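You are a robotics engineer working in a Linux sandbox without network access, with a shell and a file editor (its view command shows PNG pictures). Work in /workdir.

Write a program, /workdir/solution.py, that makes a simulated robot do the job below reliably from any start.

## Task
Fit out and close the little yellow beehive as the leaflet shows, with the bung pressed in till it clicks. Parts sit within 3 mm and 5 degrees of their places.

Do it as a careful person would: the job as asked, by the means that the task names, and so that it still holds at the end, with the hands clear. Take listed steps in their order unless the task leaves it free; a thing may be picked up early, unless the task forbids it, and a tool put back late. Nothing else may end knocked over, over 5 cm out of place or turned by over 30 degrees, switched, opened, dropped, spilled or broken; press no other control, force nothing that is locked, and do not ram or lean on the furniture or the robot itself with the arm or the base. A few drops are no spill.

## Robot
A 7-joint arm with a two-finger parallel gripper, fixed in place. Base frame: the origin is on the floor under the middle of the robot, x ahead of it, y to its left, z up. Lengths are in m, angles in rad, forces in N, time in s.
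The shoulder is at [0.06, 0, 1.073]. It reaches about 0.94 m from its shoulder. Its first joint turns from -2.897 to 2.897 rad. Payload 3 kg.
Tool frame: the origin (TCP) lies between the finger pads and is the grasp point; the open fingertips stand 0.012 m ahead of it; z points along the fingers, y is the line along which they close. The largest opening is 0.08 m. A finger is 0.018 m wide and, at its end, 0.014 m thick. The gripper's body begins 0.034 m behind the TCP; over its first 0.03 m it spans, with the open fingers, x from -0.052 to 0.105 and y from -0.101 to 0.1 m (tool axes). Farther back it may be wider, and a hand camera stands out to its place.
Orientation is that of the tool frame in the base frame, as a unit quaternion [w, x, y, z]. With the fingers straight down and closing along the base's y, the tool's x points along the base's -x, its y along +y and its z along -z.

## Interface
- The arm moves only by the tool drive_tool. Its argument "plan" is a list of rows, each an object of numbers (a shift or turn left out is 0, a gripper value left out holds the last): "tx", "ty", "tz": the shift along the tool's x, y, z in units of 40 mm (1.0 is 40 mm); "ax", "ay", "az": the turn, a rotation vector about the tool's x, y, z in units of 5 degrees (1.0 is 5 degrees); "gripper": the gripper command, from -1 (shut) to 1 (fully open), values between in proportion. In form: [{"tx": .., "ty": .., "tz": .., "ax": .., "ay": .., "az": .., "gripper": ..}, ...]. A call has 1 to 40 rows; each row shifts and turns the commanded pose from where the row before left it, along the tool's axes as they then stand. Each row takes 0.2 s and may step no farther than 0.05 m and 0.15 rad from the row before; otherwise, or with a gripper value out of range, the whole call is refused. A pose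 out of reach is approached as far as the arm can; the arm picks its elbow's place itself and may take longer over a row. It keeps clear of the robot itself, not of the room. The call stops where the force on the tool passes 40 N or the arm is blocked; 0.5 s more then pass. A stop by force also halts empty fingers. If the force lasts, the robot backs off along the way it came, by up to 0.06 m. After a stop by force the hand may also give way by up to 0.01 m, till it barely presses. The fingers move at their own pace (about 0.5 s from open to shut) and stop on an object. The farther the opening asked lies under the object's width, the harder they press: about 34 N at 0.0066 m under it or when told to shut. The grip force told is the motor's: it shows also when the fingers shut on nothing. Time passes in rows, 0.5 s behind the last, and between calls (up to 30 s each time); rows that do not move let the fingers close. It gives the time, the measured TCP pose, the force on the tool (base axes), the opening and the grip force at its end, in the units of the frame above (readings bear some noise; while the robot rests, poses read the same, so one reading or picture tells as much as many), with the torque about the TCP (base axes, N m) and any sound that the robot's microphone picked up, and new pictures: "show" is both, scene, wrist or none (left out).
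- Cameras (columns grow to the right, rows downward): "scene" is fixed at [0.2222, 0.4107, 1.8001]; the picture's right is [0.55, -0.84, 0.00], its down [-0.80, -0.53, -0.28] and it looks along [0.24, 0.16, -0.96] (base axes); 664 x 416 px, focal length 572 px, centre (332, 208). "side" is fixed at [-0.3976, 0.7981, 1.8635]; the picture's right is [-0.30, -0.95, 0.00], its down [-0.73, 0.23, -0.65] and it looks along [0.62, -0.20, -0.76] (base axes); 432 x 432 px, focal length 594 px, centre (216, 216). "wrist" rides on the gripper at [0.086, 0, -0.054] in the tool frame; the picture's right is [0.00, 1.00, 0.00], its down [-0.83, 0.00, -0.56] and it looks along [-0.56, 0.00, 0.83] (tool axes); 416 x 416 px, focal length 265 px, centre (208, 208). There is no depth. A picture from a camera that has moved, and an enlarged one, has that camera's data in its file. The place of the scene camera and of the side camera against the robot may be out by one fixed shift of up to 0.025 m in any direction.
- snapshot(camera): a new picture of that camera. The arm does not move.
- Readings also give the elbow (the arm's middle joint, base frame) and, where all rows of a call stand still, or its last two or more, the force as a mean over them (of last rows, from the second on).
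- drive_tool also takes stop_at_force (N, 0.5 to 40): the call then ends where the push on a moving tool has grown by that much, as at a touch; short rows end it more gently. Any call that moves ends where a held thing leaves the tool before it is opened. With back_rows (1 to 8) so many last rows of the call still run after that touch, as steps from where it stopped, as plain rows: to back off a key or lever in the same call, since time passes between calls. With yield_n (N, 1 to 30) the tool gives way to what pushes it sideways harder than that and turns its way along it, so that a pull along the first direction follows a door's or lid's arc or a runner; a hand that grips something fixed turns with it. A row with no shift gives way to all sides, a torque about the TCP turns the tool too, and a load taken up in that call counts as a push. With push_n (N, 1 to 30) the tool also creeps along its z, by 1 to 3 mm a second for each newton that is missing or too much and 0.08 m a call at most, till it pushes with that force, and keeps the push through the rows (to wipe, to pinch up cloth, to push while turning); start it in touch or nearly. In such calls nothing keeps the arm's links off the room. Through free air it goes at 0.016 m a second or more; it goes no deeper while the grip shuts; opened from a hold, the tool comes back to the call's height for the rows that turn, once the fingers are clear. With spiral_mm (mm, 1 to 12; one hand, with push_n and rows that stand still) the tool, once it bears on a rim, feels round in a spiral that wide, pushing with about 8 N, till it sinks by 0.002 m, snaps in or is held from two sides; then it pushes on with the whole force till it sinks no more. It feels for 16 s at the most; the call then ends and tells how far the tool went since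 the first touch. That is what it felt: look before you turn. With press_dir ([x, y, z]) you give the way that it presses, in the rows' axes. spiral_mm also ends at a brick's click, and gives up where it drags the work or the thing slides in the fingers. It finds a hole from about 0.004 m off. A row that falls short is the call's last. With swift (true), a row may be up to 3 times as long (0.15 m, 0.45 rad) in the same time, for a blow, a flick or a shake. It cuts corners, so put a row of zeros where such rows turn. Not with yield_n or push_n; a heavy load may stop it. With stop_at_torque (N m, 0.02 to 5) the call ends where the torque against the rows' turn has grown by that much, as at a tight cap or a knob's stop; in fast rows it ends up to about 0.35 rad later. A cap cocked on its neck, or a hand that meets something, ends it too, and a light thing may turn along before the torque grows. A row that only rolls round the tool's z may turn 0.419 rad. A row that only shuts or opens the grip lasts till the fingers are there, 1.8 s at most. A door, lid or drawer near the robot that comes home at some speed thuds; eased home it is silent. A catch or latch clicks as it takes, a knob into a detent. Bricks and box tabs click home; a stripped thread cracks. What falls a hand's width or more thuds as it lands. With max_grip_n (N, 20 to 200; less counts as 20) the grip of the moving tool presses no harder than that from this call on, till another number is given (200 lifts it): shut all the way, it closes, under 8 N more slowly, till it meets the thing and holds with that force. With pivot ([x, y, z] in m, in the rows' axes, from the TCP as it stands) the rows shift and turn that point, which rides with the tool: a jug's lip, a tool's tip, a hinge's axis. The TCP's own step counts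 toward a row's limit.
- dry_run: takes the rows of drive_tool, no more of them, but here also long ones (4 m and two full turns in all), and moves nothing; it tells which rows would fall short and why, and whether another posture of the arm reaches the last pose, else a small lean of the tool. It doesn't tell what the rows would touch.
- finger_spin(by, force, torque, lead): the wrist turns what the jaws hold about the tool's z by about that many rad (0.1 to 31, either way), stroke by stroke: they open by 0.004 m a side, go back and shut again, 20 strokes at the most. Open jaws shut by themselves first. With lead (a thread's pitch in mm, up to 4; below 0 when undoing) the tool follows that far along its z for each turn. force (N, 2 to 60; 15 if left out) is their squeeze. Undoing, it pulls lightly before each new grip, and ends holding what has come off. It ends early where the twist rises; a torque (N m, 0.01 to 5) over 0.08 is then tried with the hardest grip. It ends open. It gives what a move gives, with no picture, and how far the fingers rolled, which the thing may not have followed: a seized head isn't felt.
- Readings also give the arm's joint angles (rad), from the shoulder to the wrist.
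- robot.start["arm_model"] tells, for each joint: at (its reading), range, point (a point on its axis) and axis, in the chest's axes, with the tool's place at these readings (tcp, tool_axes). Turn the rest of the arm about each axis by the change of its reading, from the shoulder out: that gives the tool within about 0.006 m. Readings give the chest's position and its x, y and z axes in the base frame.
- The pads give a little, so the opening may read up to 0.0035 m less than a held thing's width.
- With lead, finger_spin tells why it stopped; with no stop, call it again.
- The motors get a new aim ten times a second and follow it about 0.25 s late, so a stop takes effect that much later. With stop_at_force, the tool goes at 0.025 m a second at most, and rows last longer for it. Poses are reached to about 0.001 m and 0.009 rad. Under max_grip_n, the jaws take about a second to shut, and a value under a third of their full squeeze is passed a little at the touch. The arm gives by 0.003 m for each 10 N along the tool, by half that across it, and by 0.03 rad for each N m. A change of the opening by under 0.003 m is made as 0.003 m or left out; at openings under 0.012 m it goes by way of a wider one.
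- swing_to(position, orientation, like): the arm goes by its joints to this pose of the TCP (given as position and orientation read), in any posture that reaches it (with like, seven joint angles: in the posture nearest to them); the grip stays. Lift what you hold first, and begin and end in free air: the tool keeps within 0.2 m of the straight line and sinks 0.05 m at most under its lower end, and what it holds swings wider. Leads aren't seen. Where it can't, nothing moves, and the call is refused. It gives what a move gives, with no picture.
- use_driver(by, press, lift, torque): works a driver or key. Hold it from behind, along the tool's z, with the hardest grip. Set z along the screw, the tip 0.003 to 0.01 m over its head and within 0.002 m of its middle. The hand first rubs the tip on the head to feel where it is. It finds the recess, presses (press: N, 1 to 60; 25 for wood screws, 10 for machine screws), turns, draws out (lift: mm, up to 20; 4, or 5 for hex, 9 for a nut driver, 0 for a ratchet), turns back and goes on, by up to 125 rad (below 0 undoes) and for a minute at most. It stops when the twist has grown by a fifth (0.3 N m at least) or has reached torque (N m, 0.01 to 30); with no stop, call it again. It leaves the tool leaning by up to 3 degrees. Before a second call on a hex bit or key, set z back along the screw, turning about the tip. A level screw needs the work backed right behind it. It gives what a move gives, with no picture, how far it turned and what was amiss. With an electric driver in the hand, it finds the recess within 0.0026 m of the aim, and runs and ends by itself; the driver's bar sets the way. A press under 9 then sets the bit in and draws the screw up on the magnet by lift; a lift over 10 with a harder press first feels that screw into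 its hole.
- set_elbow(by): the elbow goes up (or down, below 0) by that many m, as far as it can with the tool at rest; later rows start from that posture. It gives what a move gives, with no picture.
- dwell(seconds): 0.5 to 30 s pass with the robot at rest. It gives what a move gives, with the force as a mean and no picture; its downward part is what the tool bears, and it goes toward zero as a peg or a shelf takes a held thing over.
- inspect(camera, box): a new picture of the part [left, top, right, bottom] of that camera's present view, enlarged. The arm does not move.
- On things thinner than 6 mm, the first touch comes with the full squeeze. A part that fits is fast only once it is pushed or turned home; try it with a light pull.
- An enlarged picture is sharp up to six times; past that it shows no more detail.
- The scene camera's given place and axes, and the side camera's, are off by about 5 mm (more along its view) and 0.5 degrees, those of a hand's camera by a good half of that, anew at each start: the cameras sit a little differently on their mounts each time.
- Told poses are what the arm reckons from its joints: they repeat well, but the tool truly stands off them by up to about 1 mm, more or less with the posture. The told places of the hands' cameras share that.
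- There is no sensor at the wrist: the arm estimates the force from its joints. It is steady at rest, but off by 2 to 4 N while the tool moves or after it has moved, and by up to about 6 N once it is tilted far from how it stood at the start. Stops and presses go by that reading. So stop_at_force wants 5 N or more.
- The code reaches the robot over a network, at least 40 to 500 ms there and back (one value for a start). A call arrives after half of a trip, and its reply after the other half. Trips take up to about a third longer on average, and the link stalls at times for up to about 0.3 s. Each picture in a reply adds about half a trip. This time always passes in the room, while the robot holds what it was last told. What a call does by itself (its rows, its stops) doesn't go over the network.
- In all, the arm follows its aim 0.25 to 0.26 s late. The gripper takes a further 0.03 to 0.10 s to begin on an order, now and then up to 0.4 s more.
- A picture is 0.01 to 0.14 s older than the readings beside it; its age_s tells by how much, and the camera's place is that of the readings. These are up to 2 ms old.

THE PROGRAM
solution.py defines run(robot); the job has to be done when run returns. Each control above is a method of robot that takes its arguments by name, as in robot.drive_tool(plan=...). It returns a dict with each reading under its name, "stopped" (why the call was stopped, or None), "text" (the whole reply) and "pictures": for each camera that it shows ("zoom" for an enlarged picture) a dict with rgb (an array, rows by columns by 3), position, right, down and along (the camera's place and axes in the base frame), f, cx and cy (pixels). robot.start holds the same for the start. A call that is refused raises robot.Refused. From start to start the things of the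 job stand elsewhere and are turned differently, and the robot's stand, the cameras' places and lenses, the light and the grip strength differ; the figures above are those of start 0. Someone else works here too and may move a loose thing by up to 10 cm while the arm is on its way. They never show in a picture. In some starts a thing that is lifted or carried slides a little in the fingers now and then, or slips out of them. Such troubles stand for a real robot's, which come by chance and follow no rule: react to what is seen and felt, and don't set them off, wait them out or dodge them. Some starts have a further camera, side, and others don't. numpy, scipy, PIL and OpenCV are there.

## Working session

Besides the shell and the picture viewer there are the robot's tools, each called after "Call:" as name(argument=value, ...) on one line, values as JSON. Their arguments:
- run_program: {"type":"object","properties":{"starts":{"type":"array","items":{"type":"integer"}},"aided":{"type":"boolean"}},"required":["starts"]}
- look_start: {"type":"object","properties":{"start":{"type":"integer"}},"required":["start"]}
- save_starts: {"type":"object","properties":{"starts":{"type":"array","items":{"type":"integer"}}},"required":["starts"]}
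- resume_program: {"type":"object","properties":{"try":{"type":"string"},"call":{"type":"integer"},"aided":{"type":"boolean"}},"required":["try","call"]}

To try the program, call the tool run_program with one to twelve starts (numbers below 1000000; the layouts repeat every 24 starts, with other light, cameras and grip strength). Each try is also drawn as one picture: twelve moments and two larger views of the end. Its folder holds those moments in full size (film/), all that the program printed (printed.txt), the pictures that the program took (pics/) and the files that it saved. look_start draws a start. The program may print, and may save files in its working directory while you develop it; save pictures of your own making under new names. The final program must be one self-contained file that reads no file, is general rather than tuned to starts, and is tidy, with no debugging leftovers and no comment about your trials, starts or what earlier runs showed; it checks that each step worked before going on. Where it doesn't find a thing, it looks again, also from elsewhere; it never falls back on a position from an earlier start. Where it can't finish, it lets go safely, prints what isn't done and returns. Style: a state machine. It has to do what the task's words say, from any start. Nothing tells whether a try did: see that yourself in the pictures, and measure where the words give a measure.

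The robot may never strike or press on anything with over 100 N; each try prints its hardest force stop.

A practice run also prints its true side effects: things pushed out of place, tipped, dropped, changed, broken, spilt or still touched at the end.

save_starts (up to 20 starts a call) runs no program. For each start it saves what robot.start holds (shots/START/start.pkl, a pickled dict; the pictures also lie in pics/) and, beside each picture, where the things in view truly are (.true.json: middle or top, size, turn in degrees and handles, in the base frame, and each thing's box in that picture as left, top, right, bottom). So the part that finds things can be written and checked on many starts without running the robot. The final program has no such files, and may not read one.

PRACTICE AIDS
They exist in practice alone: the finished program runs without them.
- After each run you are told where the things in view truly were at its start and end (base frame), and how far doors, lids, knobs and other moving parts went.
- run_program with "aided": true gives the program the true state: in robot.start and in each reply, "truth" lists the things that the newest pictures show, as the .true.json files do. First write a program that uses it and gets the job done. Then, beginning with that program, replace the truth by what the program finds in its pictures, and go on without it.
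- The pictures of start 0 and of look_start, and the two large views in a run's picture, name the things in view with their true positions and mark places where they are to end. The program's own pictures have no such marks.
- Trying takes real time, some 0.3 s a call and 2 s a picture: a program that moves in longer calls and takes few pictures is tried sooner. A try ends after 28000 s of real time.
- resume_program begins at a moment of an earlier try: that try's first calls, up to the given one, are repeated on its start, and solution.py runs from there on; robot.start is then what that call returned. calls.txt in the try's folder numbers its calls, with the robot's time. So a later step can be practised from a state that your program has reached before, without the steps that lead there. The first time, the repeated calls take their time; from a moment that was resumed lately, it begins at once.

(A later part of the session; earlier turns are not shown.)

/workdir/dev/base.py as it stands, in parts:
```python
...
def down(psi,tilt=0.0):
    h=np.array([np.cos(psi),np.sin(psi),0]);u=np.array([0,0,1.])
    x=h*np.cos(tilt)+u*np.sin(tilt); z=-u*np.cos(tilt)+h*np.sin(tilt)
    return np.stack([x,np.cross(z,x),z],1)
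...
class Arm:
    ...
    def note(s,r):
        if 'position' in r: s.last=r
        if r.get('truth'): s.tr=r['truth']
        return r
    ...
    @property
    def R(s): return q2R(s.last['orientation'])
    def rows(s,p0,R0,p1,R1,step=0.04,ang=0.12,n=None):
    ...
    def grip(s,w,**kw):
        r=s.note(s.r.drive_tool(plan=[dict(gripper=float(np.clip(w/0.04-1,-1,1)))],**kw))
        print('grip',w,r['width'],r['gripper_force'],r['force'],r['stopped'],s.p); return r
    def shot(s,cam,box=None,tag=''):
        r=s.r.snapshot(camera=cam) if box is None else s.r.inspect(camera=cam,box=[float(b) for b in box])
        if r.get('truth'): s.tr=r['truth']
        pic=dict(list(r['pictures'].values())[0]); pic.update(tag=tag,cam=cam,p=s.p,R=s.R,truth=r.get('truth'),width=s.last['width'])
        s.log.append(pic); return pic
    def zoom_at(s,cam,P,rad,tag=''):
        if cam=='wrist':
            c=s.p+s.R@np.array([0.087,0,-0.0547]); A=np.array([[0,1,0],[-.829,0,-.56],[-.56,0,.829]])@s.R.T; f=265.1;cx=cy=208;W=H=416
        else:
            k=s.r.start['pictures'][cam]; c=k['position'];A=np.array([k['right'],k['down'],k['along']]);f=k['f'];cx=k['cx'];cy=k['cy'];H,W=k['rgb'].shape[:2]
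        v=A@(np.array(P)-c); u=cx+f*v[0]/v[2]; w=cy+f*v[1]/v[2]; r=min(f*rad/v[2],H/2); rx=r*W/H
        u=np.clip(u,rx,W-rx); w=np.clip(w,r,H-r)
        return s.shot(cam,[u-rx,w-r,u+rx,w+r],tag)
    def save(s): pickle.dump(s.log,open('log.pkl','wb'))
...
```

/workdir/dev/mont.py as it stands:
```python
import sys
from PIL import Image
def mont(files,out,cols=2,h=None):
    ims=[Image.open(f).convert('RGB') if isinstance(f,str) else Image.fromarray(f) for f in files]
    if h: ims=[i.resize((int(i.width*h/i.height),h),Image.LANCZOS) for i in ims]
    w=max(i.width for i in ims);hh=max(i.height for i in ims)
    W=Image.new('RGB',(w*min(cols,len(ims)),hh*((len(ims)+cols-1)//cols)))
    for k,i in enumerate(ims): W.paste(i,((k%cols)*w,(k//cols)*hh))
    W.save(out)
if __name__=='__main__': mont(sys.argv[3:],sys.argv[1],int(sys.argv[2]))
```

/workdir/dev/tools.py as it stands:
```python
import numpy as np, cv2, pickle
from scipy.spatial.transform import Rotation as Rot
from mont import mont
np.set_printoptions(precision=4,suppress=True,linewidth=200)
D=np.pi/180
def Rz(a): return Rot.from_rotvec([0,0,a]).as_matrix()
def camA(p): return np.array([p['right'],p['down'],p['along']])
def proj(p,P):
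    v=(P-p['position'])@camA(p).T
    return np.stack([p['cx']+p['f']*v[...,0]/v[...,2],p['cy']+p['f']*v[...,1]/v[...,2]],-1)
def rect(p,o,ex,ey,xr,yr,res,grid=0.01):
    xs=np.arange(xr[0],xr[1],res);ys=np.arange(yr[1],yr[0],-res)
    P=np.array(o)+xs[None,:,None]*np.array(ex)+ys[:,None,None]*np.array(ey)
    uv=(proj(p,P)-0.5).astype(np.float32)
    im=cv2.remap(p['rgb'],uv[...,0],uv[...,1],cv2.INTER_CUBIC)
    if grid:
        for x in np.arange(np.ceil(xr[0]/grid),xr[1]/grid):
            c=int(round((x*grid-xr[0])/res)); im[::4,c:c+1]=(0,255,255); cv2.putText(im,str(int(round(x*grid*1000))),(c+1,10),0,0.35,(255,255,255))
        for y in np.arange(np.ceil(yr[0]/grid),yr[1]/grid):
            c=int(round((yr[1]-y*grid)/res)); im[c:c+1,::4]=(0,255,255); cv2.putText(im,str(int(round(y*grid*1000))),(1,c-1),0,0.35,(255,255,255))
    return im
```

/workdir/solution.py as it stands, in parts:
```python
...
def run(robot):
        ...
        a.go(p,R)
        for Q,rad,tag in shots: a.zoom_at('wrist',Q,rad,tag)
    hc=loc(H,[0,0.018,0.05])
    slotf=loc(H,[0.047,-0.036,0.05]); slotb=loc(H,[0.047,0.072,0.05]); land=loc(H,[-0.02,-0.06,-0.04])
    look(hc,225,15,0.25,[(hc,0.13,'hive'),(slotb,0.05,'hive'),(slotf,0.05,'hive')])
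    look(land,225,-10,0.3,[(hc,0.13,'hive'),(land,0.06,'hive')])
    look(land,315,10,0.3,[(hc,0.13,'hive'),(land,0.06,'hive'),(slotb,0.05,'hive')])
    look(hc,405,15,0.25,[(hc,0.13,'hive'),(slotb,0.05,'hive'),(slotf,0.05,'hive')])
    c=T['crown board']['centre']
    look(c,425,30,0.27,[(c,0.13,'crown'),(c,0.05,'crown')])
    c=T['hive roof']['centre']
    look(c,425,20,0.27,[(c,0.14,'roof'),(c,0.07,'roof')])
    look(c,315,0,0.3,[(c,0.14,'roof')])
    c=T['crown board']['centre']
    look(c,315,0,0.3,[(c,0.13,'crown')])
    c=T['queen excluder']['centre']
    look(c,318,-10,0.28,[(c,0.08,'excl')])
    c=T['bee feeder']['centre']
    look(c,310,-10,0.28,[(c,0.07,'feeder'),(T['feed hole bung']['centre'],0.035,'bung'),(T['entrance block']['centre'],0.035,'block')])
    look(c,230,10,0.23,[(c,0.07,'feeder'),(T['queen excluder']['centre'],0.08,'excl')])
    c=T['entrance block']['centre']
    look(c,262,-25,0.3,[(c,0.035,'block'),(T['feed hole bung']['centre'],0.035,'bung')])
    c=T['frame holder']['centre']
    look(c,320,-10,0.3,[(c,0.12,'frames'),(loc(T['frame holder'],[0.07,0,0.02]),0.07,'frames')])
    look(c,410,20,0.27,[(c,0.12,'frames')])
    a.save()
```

View /tmp/a.png

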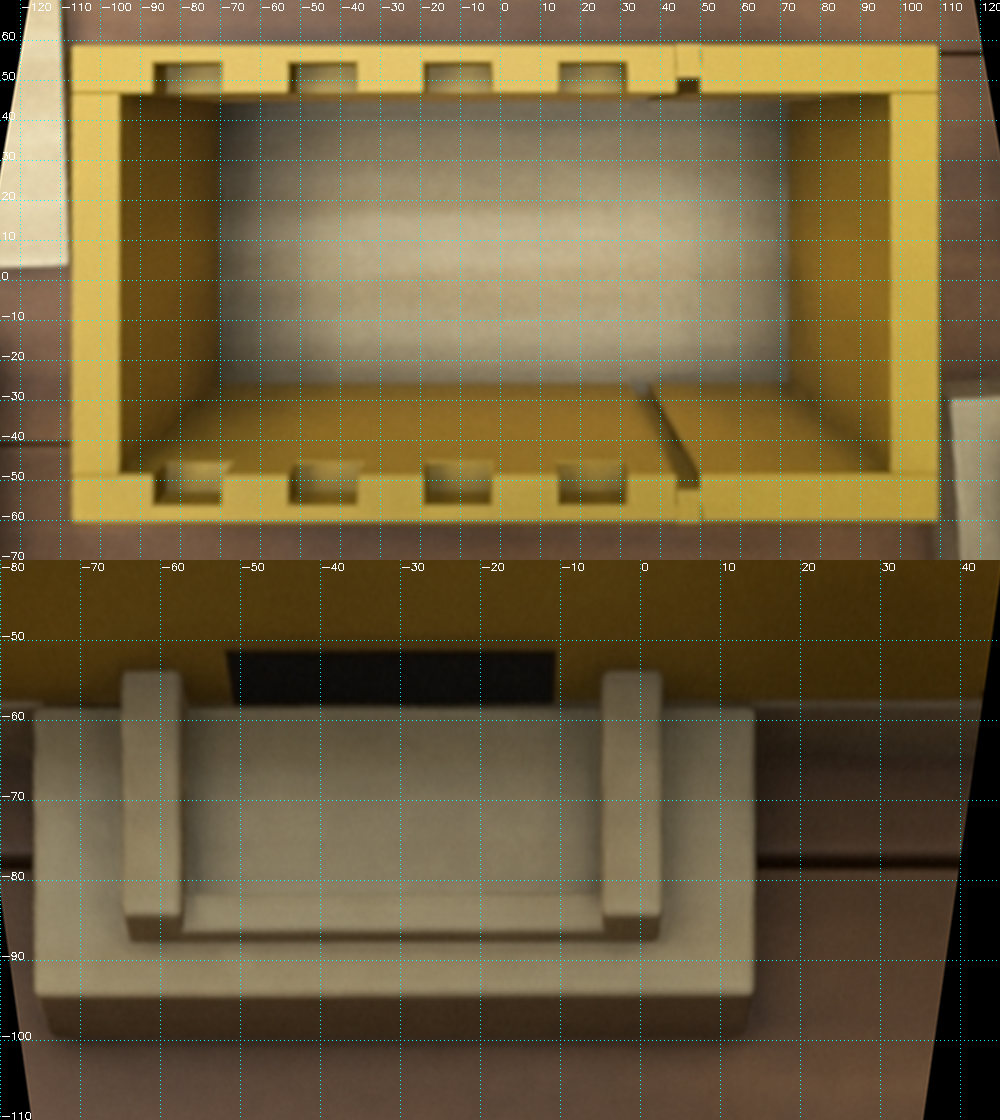

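```bash
cd /workdir/dev; cat > dimfit.py <<'EOF'
from tools import *
from scipy.optimize import least_squares
def B(x0,x1,y0,y1,z0,z1): return [[min(x0,x1),min(y0,y1),min(z0,z1)],[max(x0,x1),max(y0,y1),max(z0,z1)]]
def inside(P,bx): return ((P[:,None]>bx[None,:,0])&(P[:,None]<bx[None,:,1])).all(2).any(1)
def sample(bx,step=2.0):
    out=[]
    for bi,b in enumerate(bx):
        for ax in range(3):
            u,v=(ax+1)%3,(ax+2)%3; Ln=b[1,ax]-b[0,ax]; n=max(1,int(Ln/step))
            for i in (0,1):
                for j in (0,1):
                    t=np.zeros((n,3)); t[:,ax]=(np.arange(n)+.5)/n; t[:,u]=i;t[:,v]=j
                    P=b[0]+t*(b[1]-b[0]); occ=0
                    for su in (-1,1):
                        for sv in (-1,1):
                            e=np.zeros(3);e[u]=su*.05;e[v]=sv*.05; occ=occ+inside(P+e,bx)
                    for k in np.where(occ%2==1)[0]: out.append((bi,ax,*t[k],occ[k]))
    return np.array(out)
def pts(bx,S):
    b=bx[S[:,0].astype(int)]; return b[:,0]+S[:,2:5]*(b[:,1]-b[:,0]),np.eye(3)[S[:,1].astype(int)]
def hidden(P,c,bx):
    d=c-P; d=np.where(abs(d)<1e-9,1e-9,d)
    t0=(bx[None,:,0]+.02-P[:,None])/d[:,None];t1=(bx[None,:,1]-.02-P[:,None])/d[:,None]
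    a=np.minimum(t0,t1).max(2);b=np.maximum(t0,t1).min(2)
    return ((a<b)&(b>0)&(a<1)).any(1)
def corrected(p,cal,dp=np.zeros(3)):
    q=dict(p);A=camA(p)
    if p['cam']=='wrist':
        q['position']=p['position']+A.T@cal[:3]/1000+dp/1000; A=Rot.from_rotvec(cal[3:6]*D).as_matrix()@A
    q['right'],q['down'],q['along']=A; return q
def measure(im,uv,n,Lw):
    s=np.arange(-Lw-1,Lw+1.01,.5); t=np.stack([-n[:,1],n[:,0]],1); pr=0
    for k in (-2,0,2):
        q=(uv[:,None]+s[None,:,None]*n[:,None]+k*t[:,None]-.5).astype(np.float32)
        pr=pr+cv2.remap(im,q[...,0],q[...,1],cv2.INTER_CUBIC,borderMode=cv2.BORDER_REPLICATE)/3
    g=np.linalg.norm(pr[:,2:]-pr[:,:-2],axis=2); s=s[1:-1]
    pk=(g[:,1:-1]>=g[:,2:])&(g[:,1:-1]>g[:,:-2])
    sc=np.where(pk,np.sqrt(g[:,1:-1])*np.exp(-.5*(s[1:-1]/(Lw*.7))**2),0); k=sc.argmax(1)+1;i=np.arange(len(k))
    a,b,c=g[i,k-1],g[i,k],g[i,k+1]
    return s[k]+.25*(a-c)/np.minimum(a-2*b+c,-1e-6),np.where(sc.max(1)>0,b,0)
def fit(pics,model,par,pose,free,cal,freecal=False,sched=(3,2,1.2,.8,.6,.6),out='/tmp/a.png',extra=None,cols=4,posefree=(0,1,3)):
    par=dict(par);pose=np.array(pose,float);cal=np.array(cal,float);dps=np.zeros((len(pics),3))
    ims=[cv2.GaussianBlur(p['rgb'].astype(np.float32),(0,0),.8) for p in pics]
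    def geo(par,S):
        P,T=pts(np.array(model(par),float),S)
        if extra: e=extra(par);P=np.vstack([P,e[0]]);T=np.vstack([T,e[1]])
        return P,T
    def RR(po): return Rz(po[3]*D)@Rot.from_rotvec([po[4]*D,po[5]*D,0]).as_matrix()
    def W(po,P): return (po[:3]+P@RR(po).T)/1000
    for mm in sched:
        bx=np.array(model(par),float);S=sample(bx);P,T=geo(par,S);obs=[]
        for p,im,dp in zip(pics,ims,dps):
            q=corrected(p,cal,dp);c=(q['position']*1000-pose[:3])@RR(pose)
            uv=proj(q,W(pose,P));t=proj(q,W(pose,P+T))-uv;sc=q['f']/np.linalg.norm(c-P.mean(0))
            ln=np.linalg.norm(t,axis=1);t/=ln[:,None];n=np.stack([-t[:,1],t[:,0]],1)
            h,w=im.shape[:2];ok=~hidden(P,c,bx)&(uv>5).all(1)&(uv<[w-5,h-5]).all(1)&(ln>.3*sc)
            i=np.where(ok)[0];s,g=measure(im,uv[i],n[i],max(2.5,mm*sc));k=g>3
            obs.append((i[k],(uv[i]+s[:,None]*n[i])[k],n[i][k],sc,np.minimum(g[k]/15,1)))
        def unpack(x):
            pa=dict(par);pa.update(zip(free,x));k=len(free);po=pose.copy();po[list(posefree)]=x[k:k+len(posefree)];k+=len(posefree)
            return pa,po,(x[k:k+6] if freecal else cal),x[k+6:].reshape(-1,3)
        def res(x):
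            pa,po,ca,dp=unpack(x);P,_=geo(pa,S);Pw=W(po,P)
            r=[((proj(corrected(p,ca,d),Pw[o[0]])-o[1])*o[2]).sum(1)/o[3]*o[4] for p,o,d in zip(pics,obs,dp)]
            r=np.concatenate(r);r=np.sign(r)*np.sqrt(np.log1p((r/(mm*.25))**2))*mm*.25
            return np.concatenate([r,dp.ravel()*.5,x[len(free)+len(posefree):][:6]*.02])
        x=least_squares(res,np.r_[[par[k] for k in free],pose[list(posefree)],cal,dps.ravel()],max_nfev=15).x
        par,pose,cal,dps=unpack(x)
    print({k:round(float(v),2) for k,v in par.items()});print('pose',pose,'cal',cal);print('dp',np.round(dps,1).tolist())
    vis=[];P,T=geo(par,S)
    for p,o,dp in zip(pics,obs,dps):
        im=p['rgb'].copy();uv=proj(corrected(p,cal,dp),W(pose,P[o[0]]));r=abs(((uv-o[1])*o[2]).sum(1))/o[3]
        for u,e in zip(uv,r): cv2.circle(im,(int(u[0]),int(u[1])),1,(0,255,0) if e<.3 else (255,0,255),-1)
        vis.append(im)
    mont(vis,out,cols); return par,pose,cal
EOF
cat > /tmp/v.py <<'EOF'
import sys;sys.path.insert(0,'/workdir/dev')
from dimfit import *
L=pickle.load(open('/workdir/runs/004_start0/log.pkl','rb'))
def hive(p):
    b=[B(-109,109,-60,60,0,p['fl'])]
    H=100
    for s in (-1,1):
        b.append(B(s*p['ix'],s*109,-60,60,0,H))
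        b.append(B(-109,109,s*p['ny'],s*60,0,H))
        b.append(B(-109,109,s*p['sy'],s*60,0,H-p['nd']))
        xs=[-109]+[p['n0']+k*p['np']+t*p['nw']/2 for k in range(4) for t in (-1,1)]+[p['sx']-p['sw']/2,p['sx']+p['sw']/2,109]
        for a,c in zip(xs[::2],xs[1::2]): b.append(B(a,c,s*p['iy'],s*60,0,H))
        b.append(B(-109,p['sx']-p['sw']/2,s*p['iy'],s*60,0,H-p['nd']))
        b.append(B(p['sx']-p['sw']/2,p['sx']+p['sw']/2,s*p['sy'],s*60,0,H))
        b.append(B(p['lx']+s*p['gi'],p['lx']+s*p['go'],-60,-p['gy'],0,p['gz']))
    b.append(B(p['lx']-p['lw'],p['lx']+p['lw'],-96,-60,0,p['lz']))
    b.append(B(p['lx']-p['gi'],p['lx']+p['gi'],-p['fy'],-p['gy'],0,p['fz']))
    return b
par=dict(fl=8,ix=97,iy=48,ny=55.5,sy=52,nd=9,n0=-79.5,np=34,nw=17,sx=46.5,sw=6,lx=-28.5,gi=26,go=33,gy=89,gz=14,lw=45,lz=8,fy=85,fz=11)
o=np.array([443,585,740])+Rz(-45*D)@[0,18,0]
par,pose,cal=fit(L[:11],hive,par,[*o,-45,0,0],[],np.zeros(6),True,sched=(5,4,3,2))
par,pose,cal=fit(L[:11],hive,par,pose,list(par),cal,True,sched=(2,1.5,1,.8,.6),posefree=(0,1,2,3))
EOF
time python3 /tmp/v.py
```

```text
{'fl': 8.0, 'ix': 97.0, 'iy': 48.0, 'ny': 55.5, 'sy': 52.0, 'nd': 9.0, 'n0': -79.5, 'np': 34.0, 'nw': 17.0, 'sx': 46.5, 'sw': 6.0, 'lx': -28.5, 'gi': 26.0, 'go': 33.0, 'gy': 89.0, 'gz': 14.0, 'lw': 45.0, 'lz': 8.0, 'fy': 85.0, 'fz': 11.0}
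pose [455.6609 597.9211 740.     -45.2627   0.       0.    ] cal [-1.0412 -0.0844 -1.7822 -0.0634  0.0654 -0.2866]
dp [[-0.1, 0.3, 0.2], [-0.1, -0.3, 0.9], [0.5, -0.5, -2.9], [-0.8, 0.5, 1.9], [0.5, -0.5, -0.6], [-0.5, 0.6, -0.1], [0.8, -0.5, -0.3], [-0.6, -0.1, 1.0], [-0.0, 0.2, 0.1], [0.0, 0.2, -0.6], [0.3, -0.0, 0.5]]Traceback (most recent call last):
  File "/tmp/v.py", line 22, in <module>
    par,pose,cal=fit(L[:11],hive,par,pose,list(par),cal,True,sched=(2,1.5,1,.8,.6),posefree=(0,1,2,3))
                 ~~~^^^^^^^^^^^^^^^^^^^^^^^^^^^^^^^^^^^^^^^^^^^^^^^^^^^^^^^^^^^^^^^^^^^^^^^^^^^^^^^^^^
  File "/workdir/dev/dimfit.py", line 57, in fit
    i=np.where(ok)[0];s,g=measure(im,uv[i],n[i],max(2.5,mm*sc));k=g>3
                          ~~~~~~~^^^^^^^^^^^^^^^^^^^^^^^^^^^^^^
  File "/workdir/dev/dimfit.py", line 35, in measure
    pr=pr+cv2.remap(im,q[...,0],q[...,1],cv2.INTER_CUBIC,borderMode=cv2.BORDER_REPLICATE)/3
          ~~~~~~~~~^^^^^^^^^^^^^^^^^^^^^^^^^^^^^^^^^^^^^^^^^^^^^^^^^^^^^^^^^^^^^^^^^^^^^^
cv2.error: OpenCV(4.12.0) /io/opencv/modules/imgproc/src/imgwarp.cpp:1703: error: (-215:Assertion failed) !_map1.empty() in function 'remap'


real	0m10.390s
user	0m17.485s
sys	0m0.334s
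```

View /tmp/a.png

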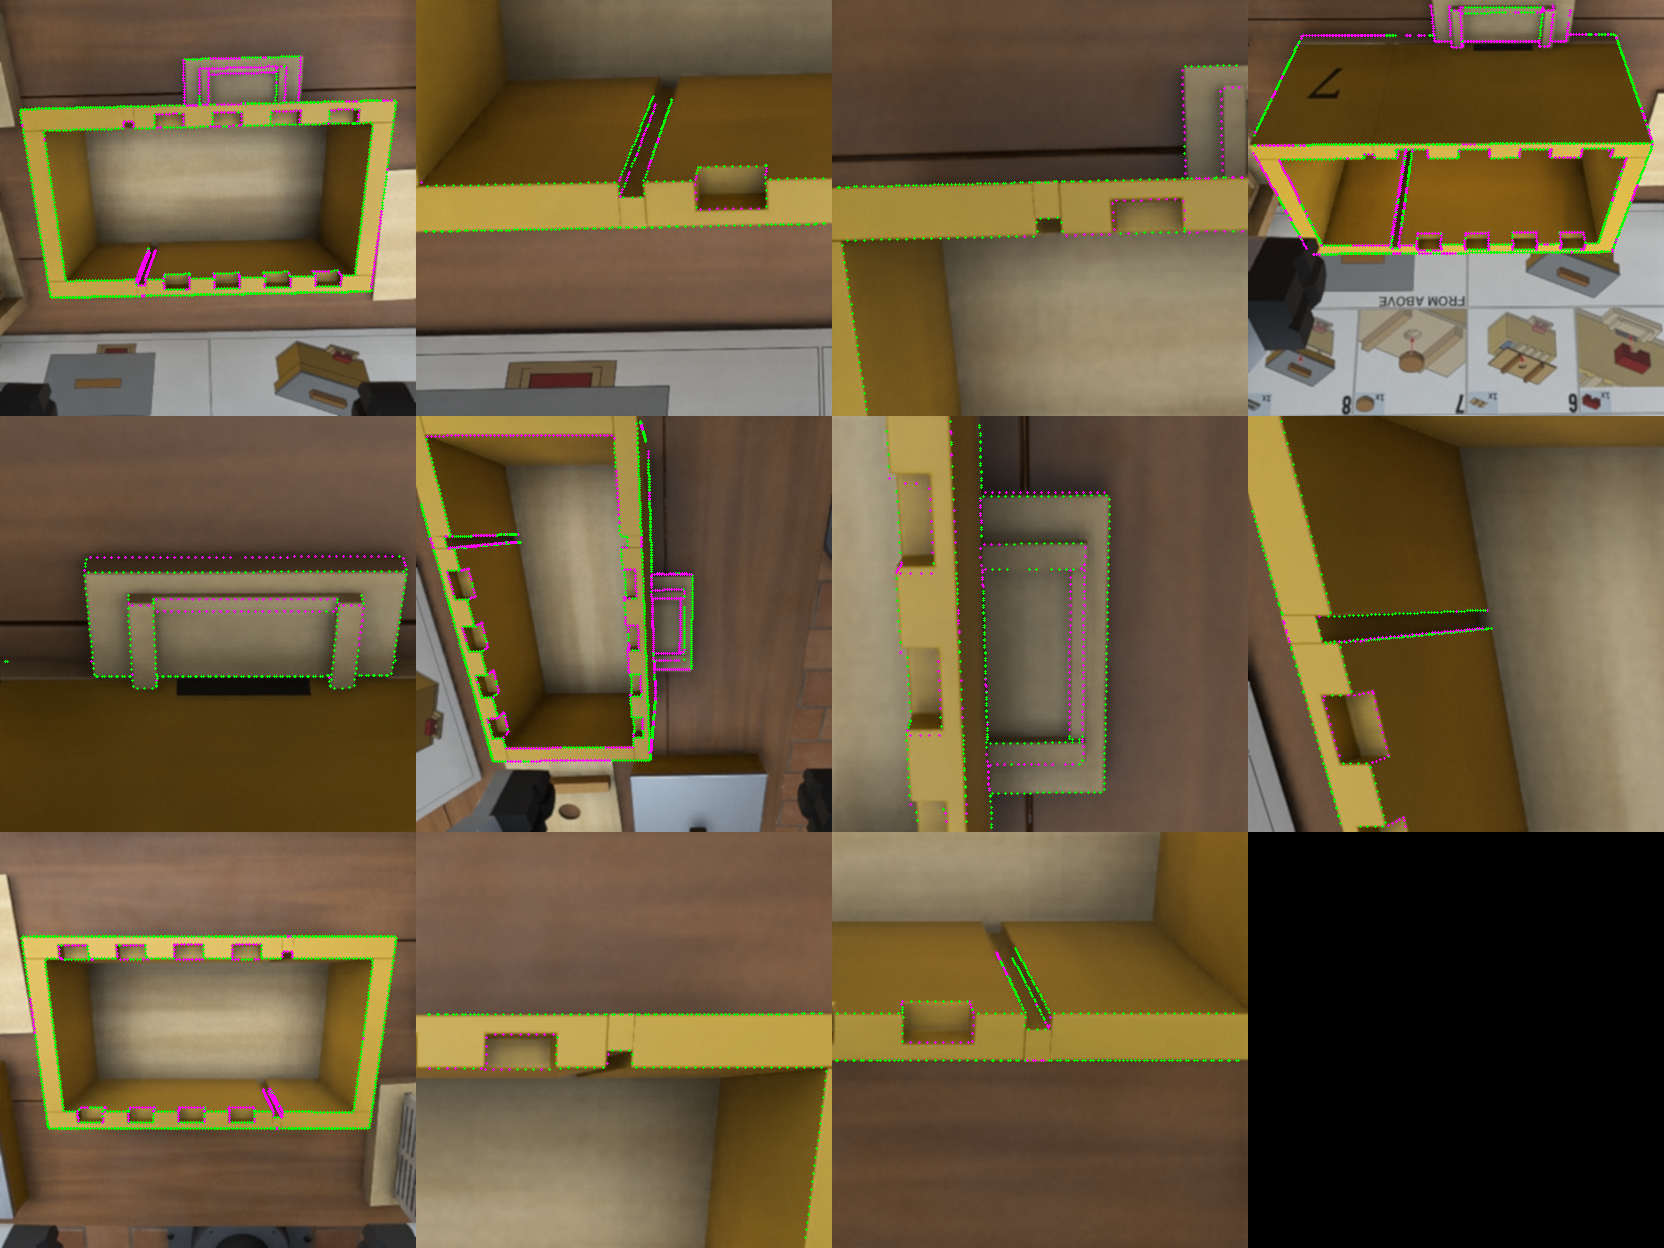

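```bash
cd /workdir/dev; python3 - <<'EOF'
s=open('dimfit.py').read()
s=s.replace("return np.concatenate([r,dp.ravel()*.5,x[len(free)+len(posefree):][:6]*.02])","return np.concatenate([r,dp.ravel()*.7,x[len(free)+len(posefree):][:6]*.02,(x-x0)*.1])")
s=s.replace("x=least_squares(res,np.r_[[par[k] for k in free],pose[list(posefree)],cal,dps.ravel()],max_nfev=15).x","x0=np.r_[[par[k] for k in free],pose[list(posefree)],cal,dps.ravel()];x=x0+least_squares(lambda d:res(x0+d),x0*0,max_nfev=15).x")
s=s.replace("i=np.where(ok)[0];s,g","ok[0]|=not ok.any();i=np.where(ok)[0];s,g")
open('dimfit.py','w').write(s)
EOF
cat > /tmp/v.py <<'EOF'
import sys;sys.path.insert(0,'/workdir/dev')
from dimfit import *
L=pickle.load(open('/workdir/runs/004_start0/log.pkl','rb'))
def hive(p):
    fl=p['fl'];X=p['X'];Y=p['Y']
    b=[B(-X,X,-Y,Y,0,fl)]
    H=100
    for s in (-1,1):
        b.append(B(s*p['ix'],s*X,-p['iy'],p['iy'],fl,H))
        b.append(B(-X,X,s*p['ny'],s*Y,fl,H))
        xs=[-X]+[p['n0']+k*p['np']+t*p['nw']/2 for k in range(4) for t in (-1,1)]+[p['sx']-p['sw']/2,p['sx']+p['sw']/2,X]
        for a,c in zip(xs[::2],xs[1::2]): b.append(B(a,c,s*p['iy'],s*p['ny'],fl,H))
        for a,c in zip(xs[1:8:2],xs[2:9:2]): b.append(B(a,c,s*p['iy'],s*p['ny'],fl,H-p['nd']))
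        b.append(B(p['sx']-p['sw']/2,p['sx']+p['sw']/2,s*p['sy'],s*p['ny'],fl,H))
        b.append(B(p['lx']+s*p['gi'],p['lx']+s*p['go'],-Y,-p['gy'],p['lz'],p['gz']))
    b.append(B(p['lx']-p['lw'],p['lx']+p['lw'],-p['ly'],-Y,0,p['lz']))
    b.append(B(p['lx']-p['gi'],p['lx']+p['gi'],-p['fy'],-p['gy'],p['lz'],p['fz']))
    return b
par=dict(X=109,Y=60,ly=96,fl=8,ix=97,iy=48,ny=55.5,sy=52,nd=9,n0=-79.5,np=34,nw=17,sx=46.5,sw=6,lx=-31,gi=26,go=33,gy=89,gz=14,lw=45,lz=8,fy=85,fz=11)
o=np.array([443,585,740])+Rz(-45*D)@[0,18,0]
par,pose,cal=fit(L[:11],hive,par,[*o,-45,0,0],[],np.zeros(6),True,sched=(5,4,3,2))
par,pose,cal=fit(L[:11],hive,par,pose,[k for k in par if k!='X'],cal,True,sched=(2,1.5,1,.8,.6),posefree=(0,1,2,3))
EOF
time python3 /tmp/v.py
```

```text
{'X': 109.0, 'Y': 60.0, 'ly': 96.0, 'fl': 8.0, 'ix': 97.0, 'iy': 48.0, 'ny': 55.5, 'sy': 52.0, 'nd': 9.0, 'n0': -79.5, 'np': 34.0, 'nw': 17.0, 'sx': 46.5, 'sw': 6.0, 'lx': -31.0, 'gi': 26.0, 'go': 33.0, 'gy': 89.0, 'gz': 14.0, 'lw': 45.0, 'lz': 8.0, 'fy': 85.0, 'fz': 11.0}
pose [456.0312 597.2925 740.     -45.1648   0.       0.    ] cal [-1.0669  0.2354 -2.4234 -0.0914  0.0082 -0.2556]
dp [[0.5, -0.3, -0.7], [0.2, -0.8, 0.1], [0.0, 0.1, 0.3], [-0.0, -0.1, 1.3], [-0.3, 0.7, -1.3], [-0.1, 0.5, -1.1], [-0.1, 0.6, -0.5], [-0.5, -0.9, 1.0], [0.1, -0.3, -0.8], [-0.5, 0.2, 0.5], [0.7, 0.3, 1.3]]
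{'X': 109.0, 'Y': 59.95, 'ly': 96.02, 'fl': 10.94, 'ix': 97.1, 'iy': 48.06, 'ny': 55.82, 'sy': 47.95, 'nd': 9.59, 'n0': -79.92, 'np': 33.99, 'nw': 17.38, 'sx': 45.82, 'sw': 6.07, 'lx': -30.18, 'gi': 26.06, 'go': 32.65, 'gy': 89.6, 'gz': 15.54, 'lw': 44.93, 'lz': 9.77, 'fy': 85.91, 'fz': 12.46}
pose [455.9483 597.5301 739.2269 -45.0327   0.       0.    ] cal [-1.6304 -0.1814 -1.3063 -0.0498 -0.1055 -0.098 ]
dp [[0.1, -0.1, 0.1], [0.2, -0.2, -0.3], [0.0, -0.1, -0.1], [-0.2, -0.1, 1.2], [-0.2, -0.0, 0.1], [-0.2, 0.2, -0.4], [-0.2, 0.1, 0.1], [-0.0, 0.1, -0.3], [0.2, 0.1, -0.2], [0.2, 0.1, -0.2], [0.2, 0.1, 0.0]]
real	0m15.189s
user	0m26.416s
sys	0m0.144s
```

```bash
cd /workdir/dev; cat > /tmp/v.py <<'EOF'
import sys;sys.path.insert(0,'/workdir/dev')
from dimfit import *
L=pickle.load(open('/workdir/runs/004_start0/log.pkl','rb'))
cal=np.array([-1.6304,-0.1814,-1.3063,-0.0498,-0.1055,-0.098]);Z=739.3
def circ(r,z,n=48,c=(0,0)):
    a=np.arange(n)*2*np.pi/n; return np.c_[c[0]+r*np.cos(a),c[1]+r*np.sin(a),np.full(n,z)],np.c_[-np.sin(a),np.cos(a),0*a]
def go(idx,model,par,pose,out,extra=None,posefree=(0,1,3),s0=(4,3,2)):
    pics=[L[i] for i in idx]
    par,pose,_=fit(pics,model,par,pose,[],cal,sched=s0,extra=extra,out=out,posefree=posefree)
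    print('--');par,pose,_=fit(pics,model,par,pose,list(par),cal,sched=(3,2,1.5,1,.8,.6),extra=extra,out=out,posefree=posefree)
print('CROWN')
go([11,12,16],lambda p:[B(-p['X'],p['X'],-p['Y'],p['Y'],0,p['t']),B(p['a0'],p['a1'],-p['by'],p['by'],p['t'],p['h']),B(p['b0'],p['b1'],-p['by'],p['by'],p['t'],p['h'])],
   dict(X=109,Y=60,t=6,a0=-56,a1=-44,b0=44,b1=56,by=56,h=20,r=13,hx=0,hy=0),[305,816,Z,-43,0,0],'/tmp/c1.png',extra=lambda p:circ(p['r'],p['t'],c=(p['hx'],p['hy'])))
print('ROOF')
go([13,14,15],lambda p:[B(-p['X'],p['X'],-p['Y'],p['Y'],0,p['t']),B(-p['hx'],p['hx'],-p['hy'],p['hy'],p['t'],p['h'])],dict(X=120.5,Y=71.5,t=37,hx=50,hy=9,h=57),[169,736,Z,-44,0,0],'/tmp/c2.png')
print('FEEDER')
def feeder(p):
    X,Y,w,h=p['X'],p['Y'],p['w'],p['h']
    return [B(-X,X,-Y,Y,0,3),B(-X,-X+w,-Y,Y,3,h),B(X,X-w,-Y,Y,3,h),B(-X+w,X-w,Y,Y-w,3,h),B(-X+w,X-w,-Y,-Y+w,3,h),B(-p['tx'],p['tx'],-p['ty'],p['ty'],3,p['H'])]
go([18,21],feeder,dict(X=21,Y=45.5,w=2.5,h=68,tx=18,ty=6,H=88),[539,309,Z,-51,0,0],'/tmp/c3.png')
print('FRAMES')
def frames(p):
    b=[B(-90,90,-60,60,0,p['fl'])]
    for s in (-1,1): b.append(B(-p['X'],p['X'],s*p['iy'],s*p['Y'],p['fl'],100))
    for k in range(4):
        x=(k-1.5)*p['p']
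        b+=[B(x-p['w'],x+p['w'],-p['iy'],p['iy'],p['zb'],99),B(x-p['t'],x+p['t'],-p['sy'],p['sy'],15,p['zb'])]
    return b
go([25,26,27],frames,dict(fl=8,X=90,Y=60,iy=48,p=47,w=8,zb=91,t=6,sy=45),[684,450,Z,-40,0,0],'/tmp/c4.png')
mont(['/tmp/c%d.png'%i for i in (1,2,3,4)],'/tmp/a.png',1)
EOF
time python3 /tmp/v.py | grep -v '^dp'
```

```text
CROWN
{'X': 109.0, 'Y': 60.0, 't': 6.0, 'a0': -56.0, 'a1': -44.0, 'b0': 44.0, 'b1': 56.0, 'by': 56.0, 'h': 20.0, 'r': 13.0, 'hx': 0.0, 'hy': 0.0}
pose [304.8484 816.5394 739.3    -43.032    0.       0.    ] cal [-1.6304 -0.1814 -1.3063 -0.0498 -0.1055 -0.098 ]
--
{'X': 108.11, 'Y': 59.55, 't': 8.42, 'a0': -55.53, 'a1': -41.88, 'b0': 41.88, 'b1': 55.61, 'by': 55.23, 'h': 21.95, 'r': 13.27, 'hx': 0.08, 'hy': -0.01}
pose [305.0063 816.0639 739.3    -43.0465   0.       0.    ] cal [-1.6304 -0.1814 -1.3063 -0.0498 -0.1055 -0.098 ]
ROOF
{'X': 120.5, 'Y': 71.5, 't': 37.0, 'hx': 50.0, 'hy': 9.0, 'h': 57.0}
pose [168.3192 736.2645 739.3    -44.4016   0.       0.    ] cal [-1.6304 -0.1814 -1.3063 -0.0498 -0.1055 -0.098 ]
--
{'X': 118.81, 'Y': 70.02, 't': 37.73, 'hx': 49.49, 'hy': 9.85, 'h': 55.83}
pose [168.8516 735.5671 739.3    -44.4221   0.       0.    ] cal [-1.6304 -0.1814 -1.3063 -0.0498 -0.1055 -0.098 ]
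FEEDER
{'X': 21.0, 'Y': 45.5, 'w': 2.5, 'h': 68.0, 'tx': 18.0, 'ty': 6.0, 'H': 88.0}
pose [538.7033 310.1583 739.3    -50.6229   0.       0.    ] cal [-1.6304 -0.1814 -1.3063 -0.0498 -0.1055 -0.098 ]
--
{'X': 20.24, 'Y': 44.56, 'w': 1.95, 'h': 68.19, 'tx': 17.45, 'ty': 5.91, 'H': 88.02}
pose [538.6939 309.6972 739.3    -50.8368   0.       0.    ] cal [-1.6304 -0.1814 -1.3063 -0.0498 -0.1055 -0.098 ]
FRAMES
{'fl': 8.0, 'X': 90.0, 'Y': 60.0, 'iy': 48.0, 'p': 47.0, 'w': 8.0, 'zb': 91.0, 't': 6.0, 'sy': 45.0}
pose [683.6386 450.4777 739.3    -40.4698   0.       0.    ] cal [-1.6304 -0.1814 -1.3063 -0.0498 -0.1055 -0.098 ]
--
{'fl': 8.48, 'X': 90.04, 'Y': 59.88, 'iy': 48.02, 'p': 47.09, 'w': 8.26, 'zb': 91.37, 't': 5.9, 'sy': 43.81}
pose [683.6513 450.4614 739.3    -40.463    0.       0.    ] cal [-1.6304 -0.1814 -1.3063 -0.0498 -0.1055 -0.098 ]
real	0m6.930s
user	0m10.976s
sys	0m0.109s
```

View /tmp/a.png

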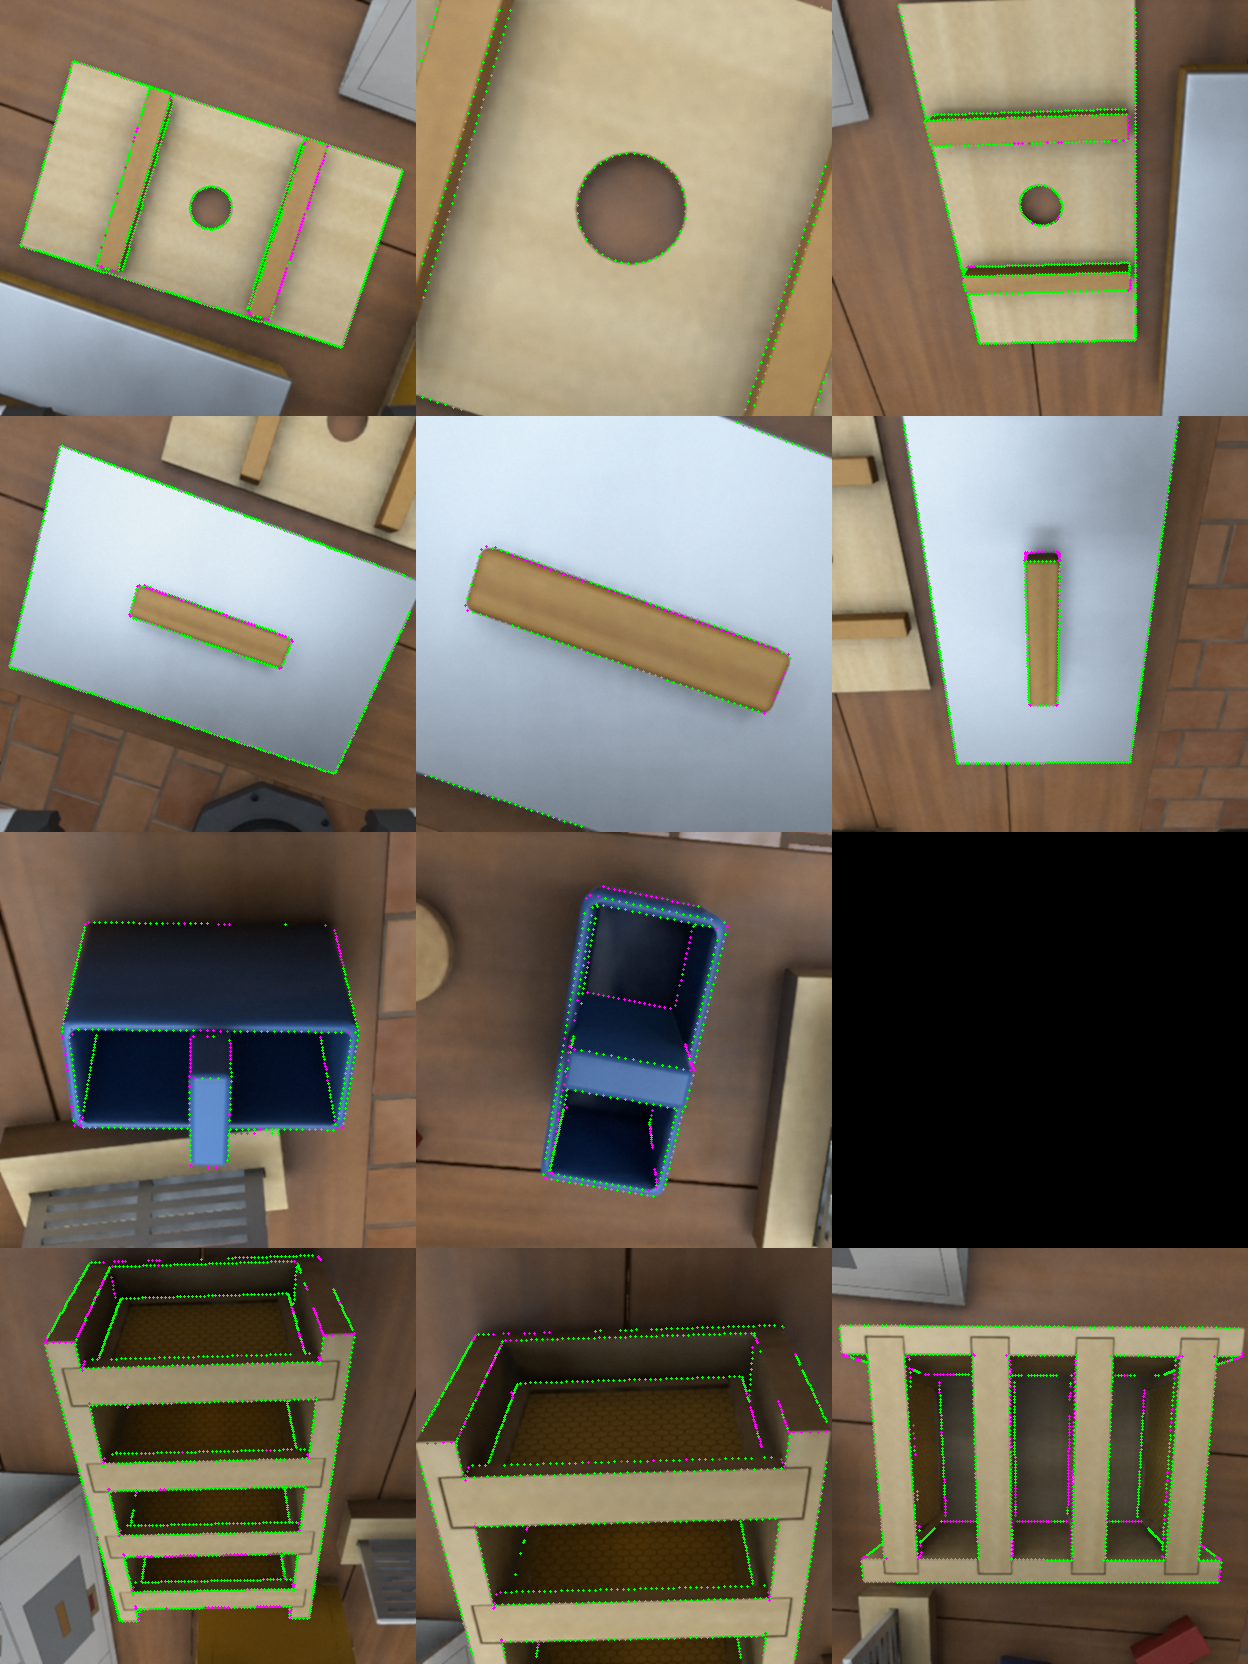

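```bash
cd /workdir/dev; cat > e3.py <<'EOF'
def run(robot):
    a=Arm(robot)
    T={t['name']:t for t in robot.start['truth']}
    ho=np.array([0.45595,0.59753,0.74]);HR=Rz(-45.03*D)
    H=lambda x,y,z: ho+HR@np.array([x,y,z])/1000
    up=lambda z: np.array([0,0,z])
    def fine(p,R,n=2):
        for i in range(n): a.go(p,R,verbose=(i==n-1))
    def turn(p,R):
        a.go(p,R,verbose=False)
    def cycle(name,pg,psig,tilt,wopen,pp,psip,wrel,zsafe,rad=0.06,look=(0.02,0,0.03),press=None):
        print('=====',name)
        Rg=down(psig*D,tilt*D);Rp=down(psip*D,tilt*D);pg=np.array(pg)
        a.go([a.p[0],a.p[1],max(a.p[2],0.90)],verbose=False)
        a.go([pg[0],pg[1],0.90],Rg,grip=wopen,verbose=False)
        fine(pg+up(0.03),Rg)
        a.go(pg,Rg,stop_at_force=10)
        a.grip(0)
        a.zoom_at('wrist',a.p+a.R@look,rad,name)
        a.go([a.p[0],a.p[1],zsafe],Rg,step=0.02)
        a.go([pp[0],pp[1],zsafe],Rp,verbose=False)
        fine([pp[0],pp[1],zsafe],Rp)
        a.shot('wrist',tag=name)
        a.zoom_at('wrist',a.p+a.R@look,rad,name)
        r=a.go(pp-up(0.004),Rp,stop_at_force=8)
        print(r['text'].replace('\n',' | ')[:420])
        if press:
            r=a.note(robot.drive_tool(plan=[{}]*10,push_n=press)); print(r['text'].replace('\n',' | ')[:420])
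        a.grip(wrel)
        a.go(a.p+up(0.04),step=0.01)
        a.zoom_at('wrist',pp,0.09,name+' after')
        print([ (t['centre'],t['yaw'],t['tilt'],np.round(HR.T@(t['centre']-ho)*1000,1)) for t in a.tr if t['name']==name])
    a.go([0.45,0.35,0.95],down(228*D))
    for i in range(4): a.go([0.45,0.35,0.95],down(228*D))
    for i in range(2): r=a.note(robot.drive_tool(plan=[{}])); print(a.p,r['orientation'])
    cycle('queen excluder',[0.4993,0.3995,0.827],228,0,0.03,H(46,0,92),225,0.014,0.935)
    cycle('bee feeder',[0.5387,0.3097,0.822],310,0,0.04,H(73,0,92),315,0.024,0.935)
    fo=np.array([0.68365,0.45046,0.74]);FR=Rz(-40.46*D)
    for k in range(4):
        cycle('comb frame',fo+FR@[(k-1.5)*0.047,0,0.099],409.54,15,0.034,H(22-34*k,0,99),405,0.021,0.94)
    cycle('entrance block',[0.663,0.28,0.760],442,25,0.07,H(-30,-73,30),405,0.062,0.86,0.045,(0,0,0))
    co=np.array([0.305,0.8161,0.74]);CR=Rz(-43.04*D)
    cycle('crown board',co+CR@[0.049,0,0.021],407,20,0.04,H(49,0,121),405,0.03,0.88,0.1)
    cycle('feed hole bung',[0.586,0.236,0.756],405,0,0.06,H(0,0,116),405,0.05,0.89,0.035,(0,0,0),press=25)
    cycle('hive roof',[0.1688,0.7356,0.790],315.6,0,0.05,H(0,0,141),315,0.04,0.93,0.1)
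    a.save()
EOF
cat base.py e3.py > ../solution.py
```

```text
(no output)
```

Call:
run_program(starts=[0], aided=true)

```text
start 0: the program ran to its end; ended at 252 s after 178 calls; force stops 0; side effects: none; picture: runs/005_start0/film.png
truly, at the start (base frame, m): comb frame middle [0.63, 0.496, 0.797], turned -40.0 degrees; comb frame middle [0.666, 0.465, 0.797], turned -40.0 degrees; comb frame middle [0.702, 0.435, 0.797], turned -40.0 degrees; comb frame middle [0.738, 0.404, 0.797], turned -40.0 degrees; queen excluder middle [0.501, 0.398, 0.789], turned -42.0 degrees; bee feeder middle [0.539, 0.309, 0.784], turned -51.0 degrees; entrance block middle [0.663, 0.28, 0.751], turned 172.0 degrees; crown board middle [0.305, 0.816, 0.75], turned -43.0 degrees; hive roof middle [0.169, 0.736, 0.768], turned -44.0 degrees; feed hole bung middle [0.586, 0.236, 0.749], turned -123.0 degrees; excluder holder middle [0.503, 0.396, 0.751], turned -42.0 degrees; mating hive body middle [0.443, 0.585, 0.79], turned -45.0 degrees; frame holder middle [0.684, 0.45, 0.79], turned -40.0 degrees
truly, at the end (base frame, m): comb frame middle [0.473, 0.581, 0.797], turned -45.0 degrees; comb frame middle [0.448, 0.607, 0.798], turned -45.0 degrees; comb frame middle [0.424, 0.629, 0.797], turned -45.0 degrees; comb frame middle [0.4, 0.653, 0.797], turned -45.0 degrees; queen excluder middle [0.49, 0.565, 0.794], turned -45.0 degrees; bee feeder middle [0.509, 0.546, 0.794], turned -45.0 degrees; entrance block middle [0.384, 0.566, 0.765], turned 135.0 degrees; crown board middle [0.3, 0.852, 0.75], turned -42.0 degrees; hive roof middle [0.456, 0.597, 0.855], turned -45.0 degrees; feed hole bung middle [0.46, 0.596, 0.848], turned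 -123.0 degrees; mating hive body middle [0.444, 0.584, 0.79], turned -45.0 degrees; beehive leaflet middle [0.625, 0.766, 0.873], turned -45.0 degrees; excluder holder middle [0.499, 0.4, 0.751], turned -42.0 degrees; frame holder middle [0.683, 0.45, 0.79], turned -40.0 degrees
 [0.0002, -0.0001, 1.073] | chest axes: [[1.0, 
clock: 222.0 | position: [0.4564, 0.5977, 0.8548] | orientation: [-0.003, 0.924, 0.383, 0.0] | force: [-4.8, -5.0, 24.6] | mean force: [-4.7, -4.84, 22.09] | ft_torque: [-0.21, -0.14, 0.14] | width: 0.0362 | gripper_force: 34.3 | joint angles: [0.216, 1.241, 1.18, 1.407, -1.159, 1.26, -2.435] | elbow: [0.3449, 0.1409, 1.1459] | joints allow a turn about the tool's z of: [5.411, -1.222] | chest position: [-0.0005, -0.
grip 0.05 0.0502 0.1 [-1.2, 1.2, 1.3] None [0.457  0.5981 0.8548]
go [0.457  0.5981 0.8948] err mm [ -0.8  -0.5 -13.7] rot deg [-0.      0.0003 -0.1059] F [-1.4, 1.4, 0.1] w 0.0502 stop None q [0.206, 1.197, 1.199, 1.415, -1.124, 1.285, -2.44] t 225.8
[([0.46, 0.596, 0.847], -124.0, 14, array([  3.9,   1.8, 107. ]))]
===== hive roof
go [0.1688 0.7356 0.82  ] err mm [ 0.8 -0.4 -0.5] rot deg [ 0.275  -0.236   0.0948] F [-0.2, 1.6, 0.5] w 0.0502 stop None q [0.808, 1.232, 0.991, 1.251, -1.031, 1.173, -0.518] t 232.9
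go [0.1688 0.7356 0.79  ] err mm [ 0.  -0.4 -0.5] rot deg [-0.1689  0.1927 -0.0113] F [0.0, 1.2, 0.5] w 0.0502 stop None q [0.831, 1.278, 0.962, 1.223, -1.038, 1.141, -0.525] t 234.8
grip 0 0.02 34.3 [0.2, 2.1, 0.6] None [0.1689 0.7352 0.7894]
go [0.1689 0.7352 0.93  ] err mm [-0.5  0.3  0.5] rot deg [-0.1061  0.0433 -0.0113] F [-1.1, -1.0, -3.5] w 0.02 stop None q [0.782, 1.086, 1.075, 1.244, -0.932, 1.319, -0.548] t 239.2
go [0.456  0.5975 0.93  ] err mm [0.25 0.67 0.  ] rot deg [ 0.      0.     -0.0282] F [-1.9, 0.3, -2.0] w 0.02 stop None q [0.248, 1.033, 1.108, 1.408, -0.935, 1.272, -0.927] t 244.9
go [0.456  0.5975 0.877 ] err mm [-0.25  0.17  0.6 ] rot deg [ 0.1058 -0.0438 -0.0282] F [-1.9, 1.2, 0.3] w 0.02 stop None q [0.269, 1.086, 1.047, 1.426, -0.972, 1.189, -0.911] t 248.5
clock: 248.5 | position: [0.4557, 0.5977, 0.8776] | orientation: [-0.001, 0.924, -0.383, 0.0] | force: [-1.9, 1.2, 0.3] | ft_torque: [0.06, -0.2, 0.04] | width: 0.02 | gripper_force: 33.8 | joint angles: [0.269, 1.086, 1.047, 1.426, -0.972, 1.189, -0.911] | elbow: [0.329, 0.1481, 1.1839] | joints allow a turn about the tool's z of: [3.665, -2.793] | chest position: [-0.0, 0.0, 1.073] | chest axes: [[1.0, 0.0, 0.0], [
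grip 0.04 0.04 0.1 [-1.4, 0.7, 1.7] None [0.4558 0.5976 0.8778]
go [0.4558 0.5976 0.9178] err mm [-0.2 -0.2 -0.4] rot deg [0. 0. 0.] F [-1.9, 0.4, -1.8] w 0.04 stop None q [0.246, 1.047, 1.1, 1.419, -0.949, 1.251, -0.92] t 251.4
[([0.456, 0.597, 0.855], -45.0, 3, array([  0.4,  -0.3, 115. ]))]
```

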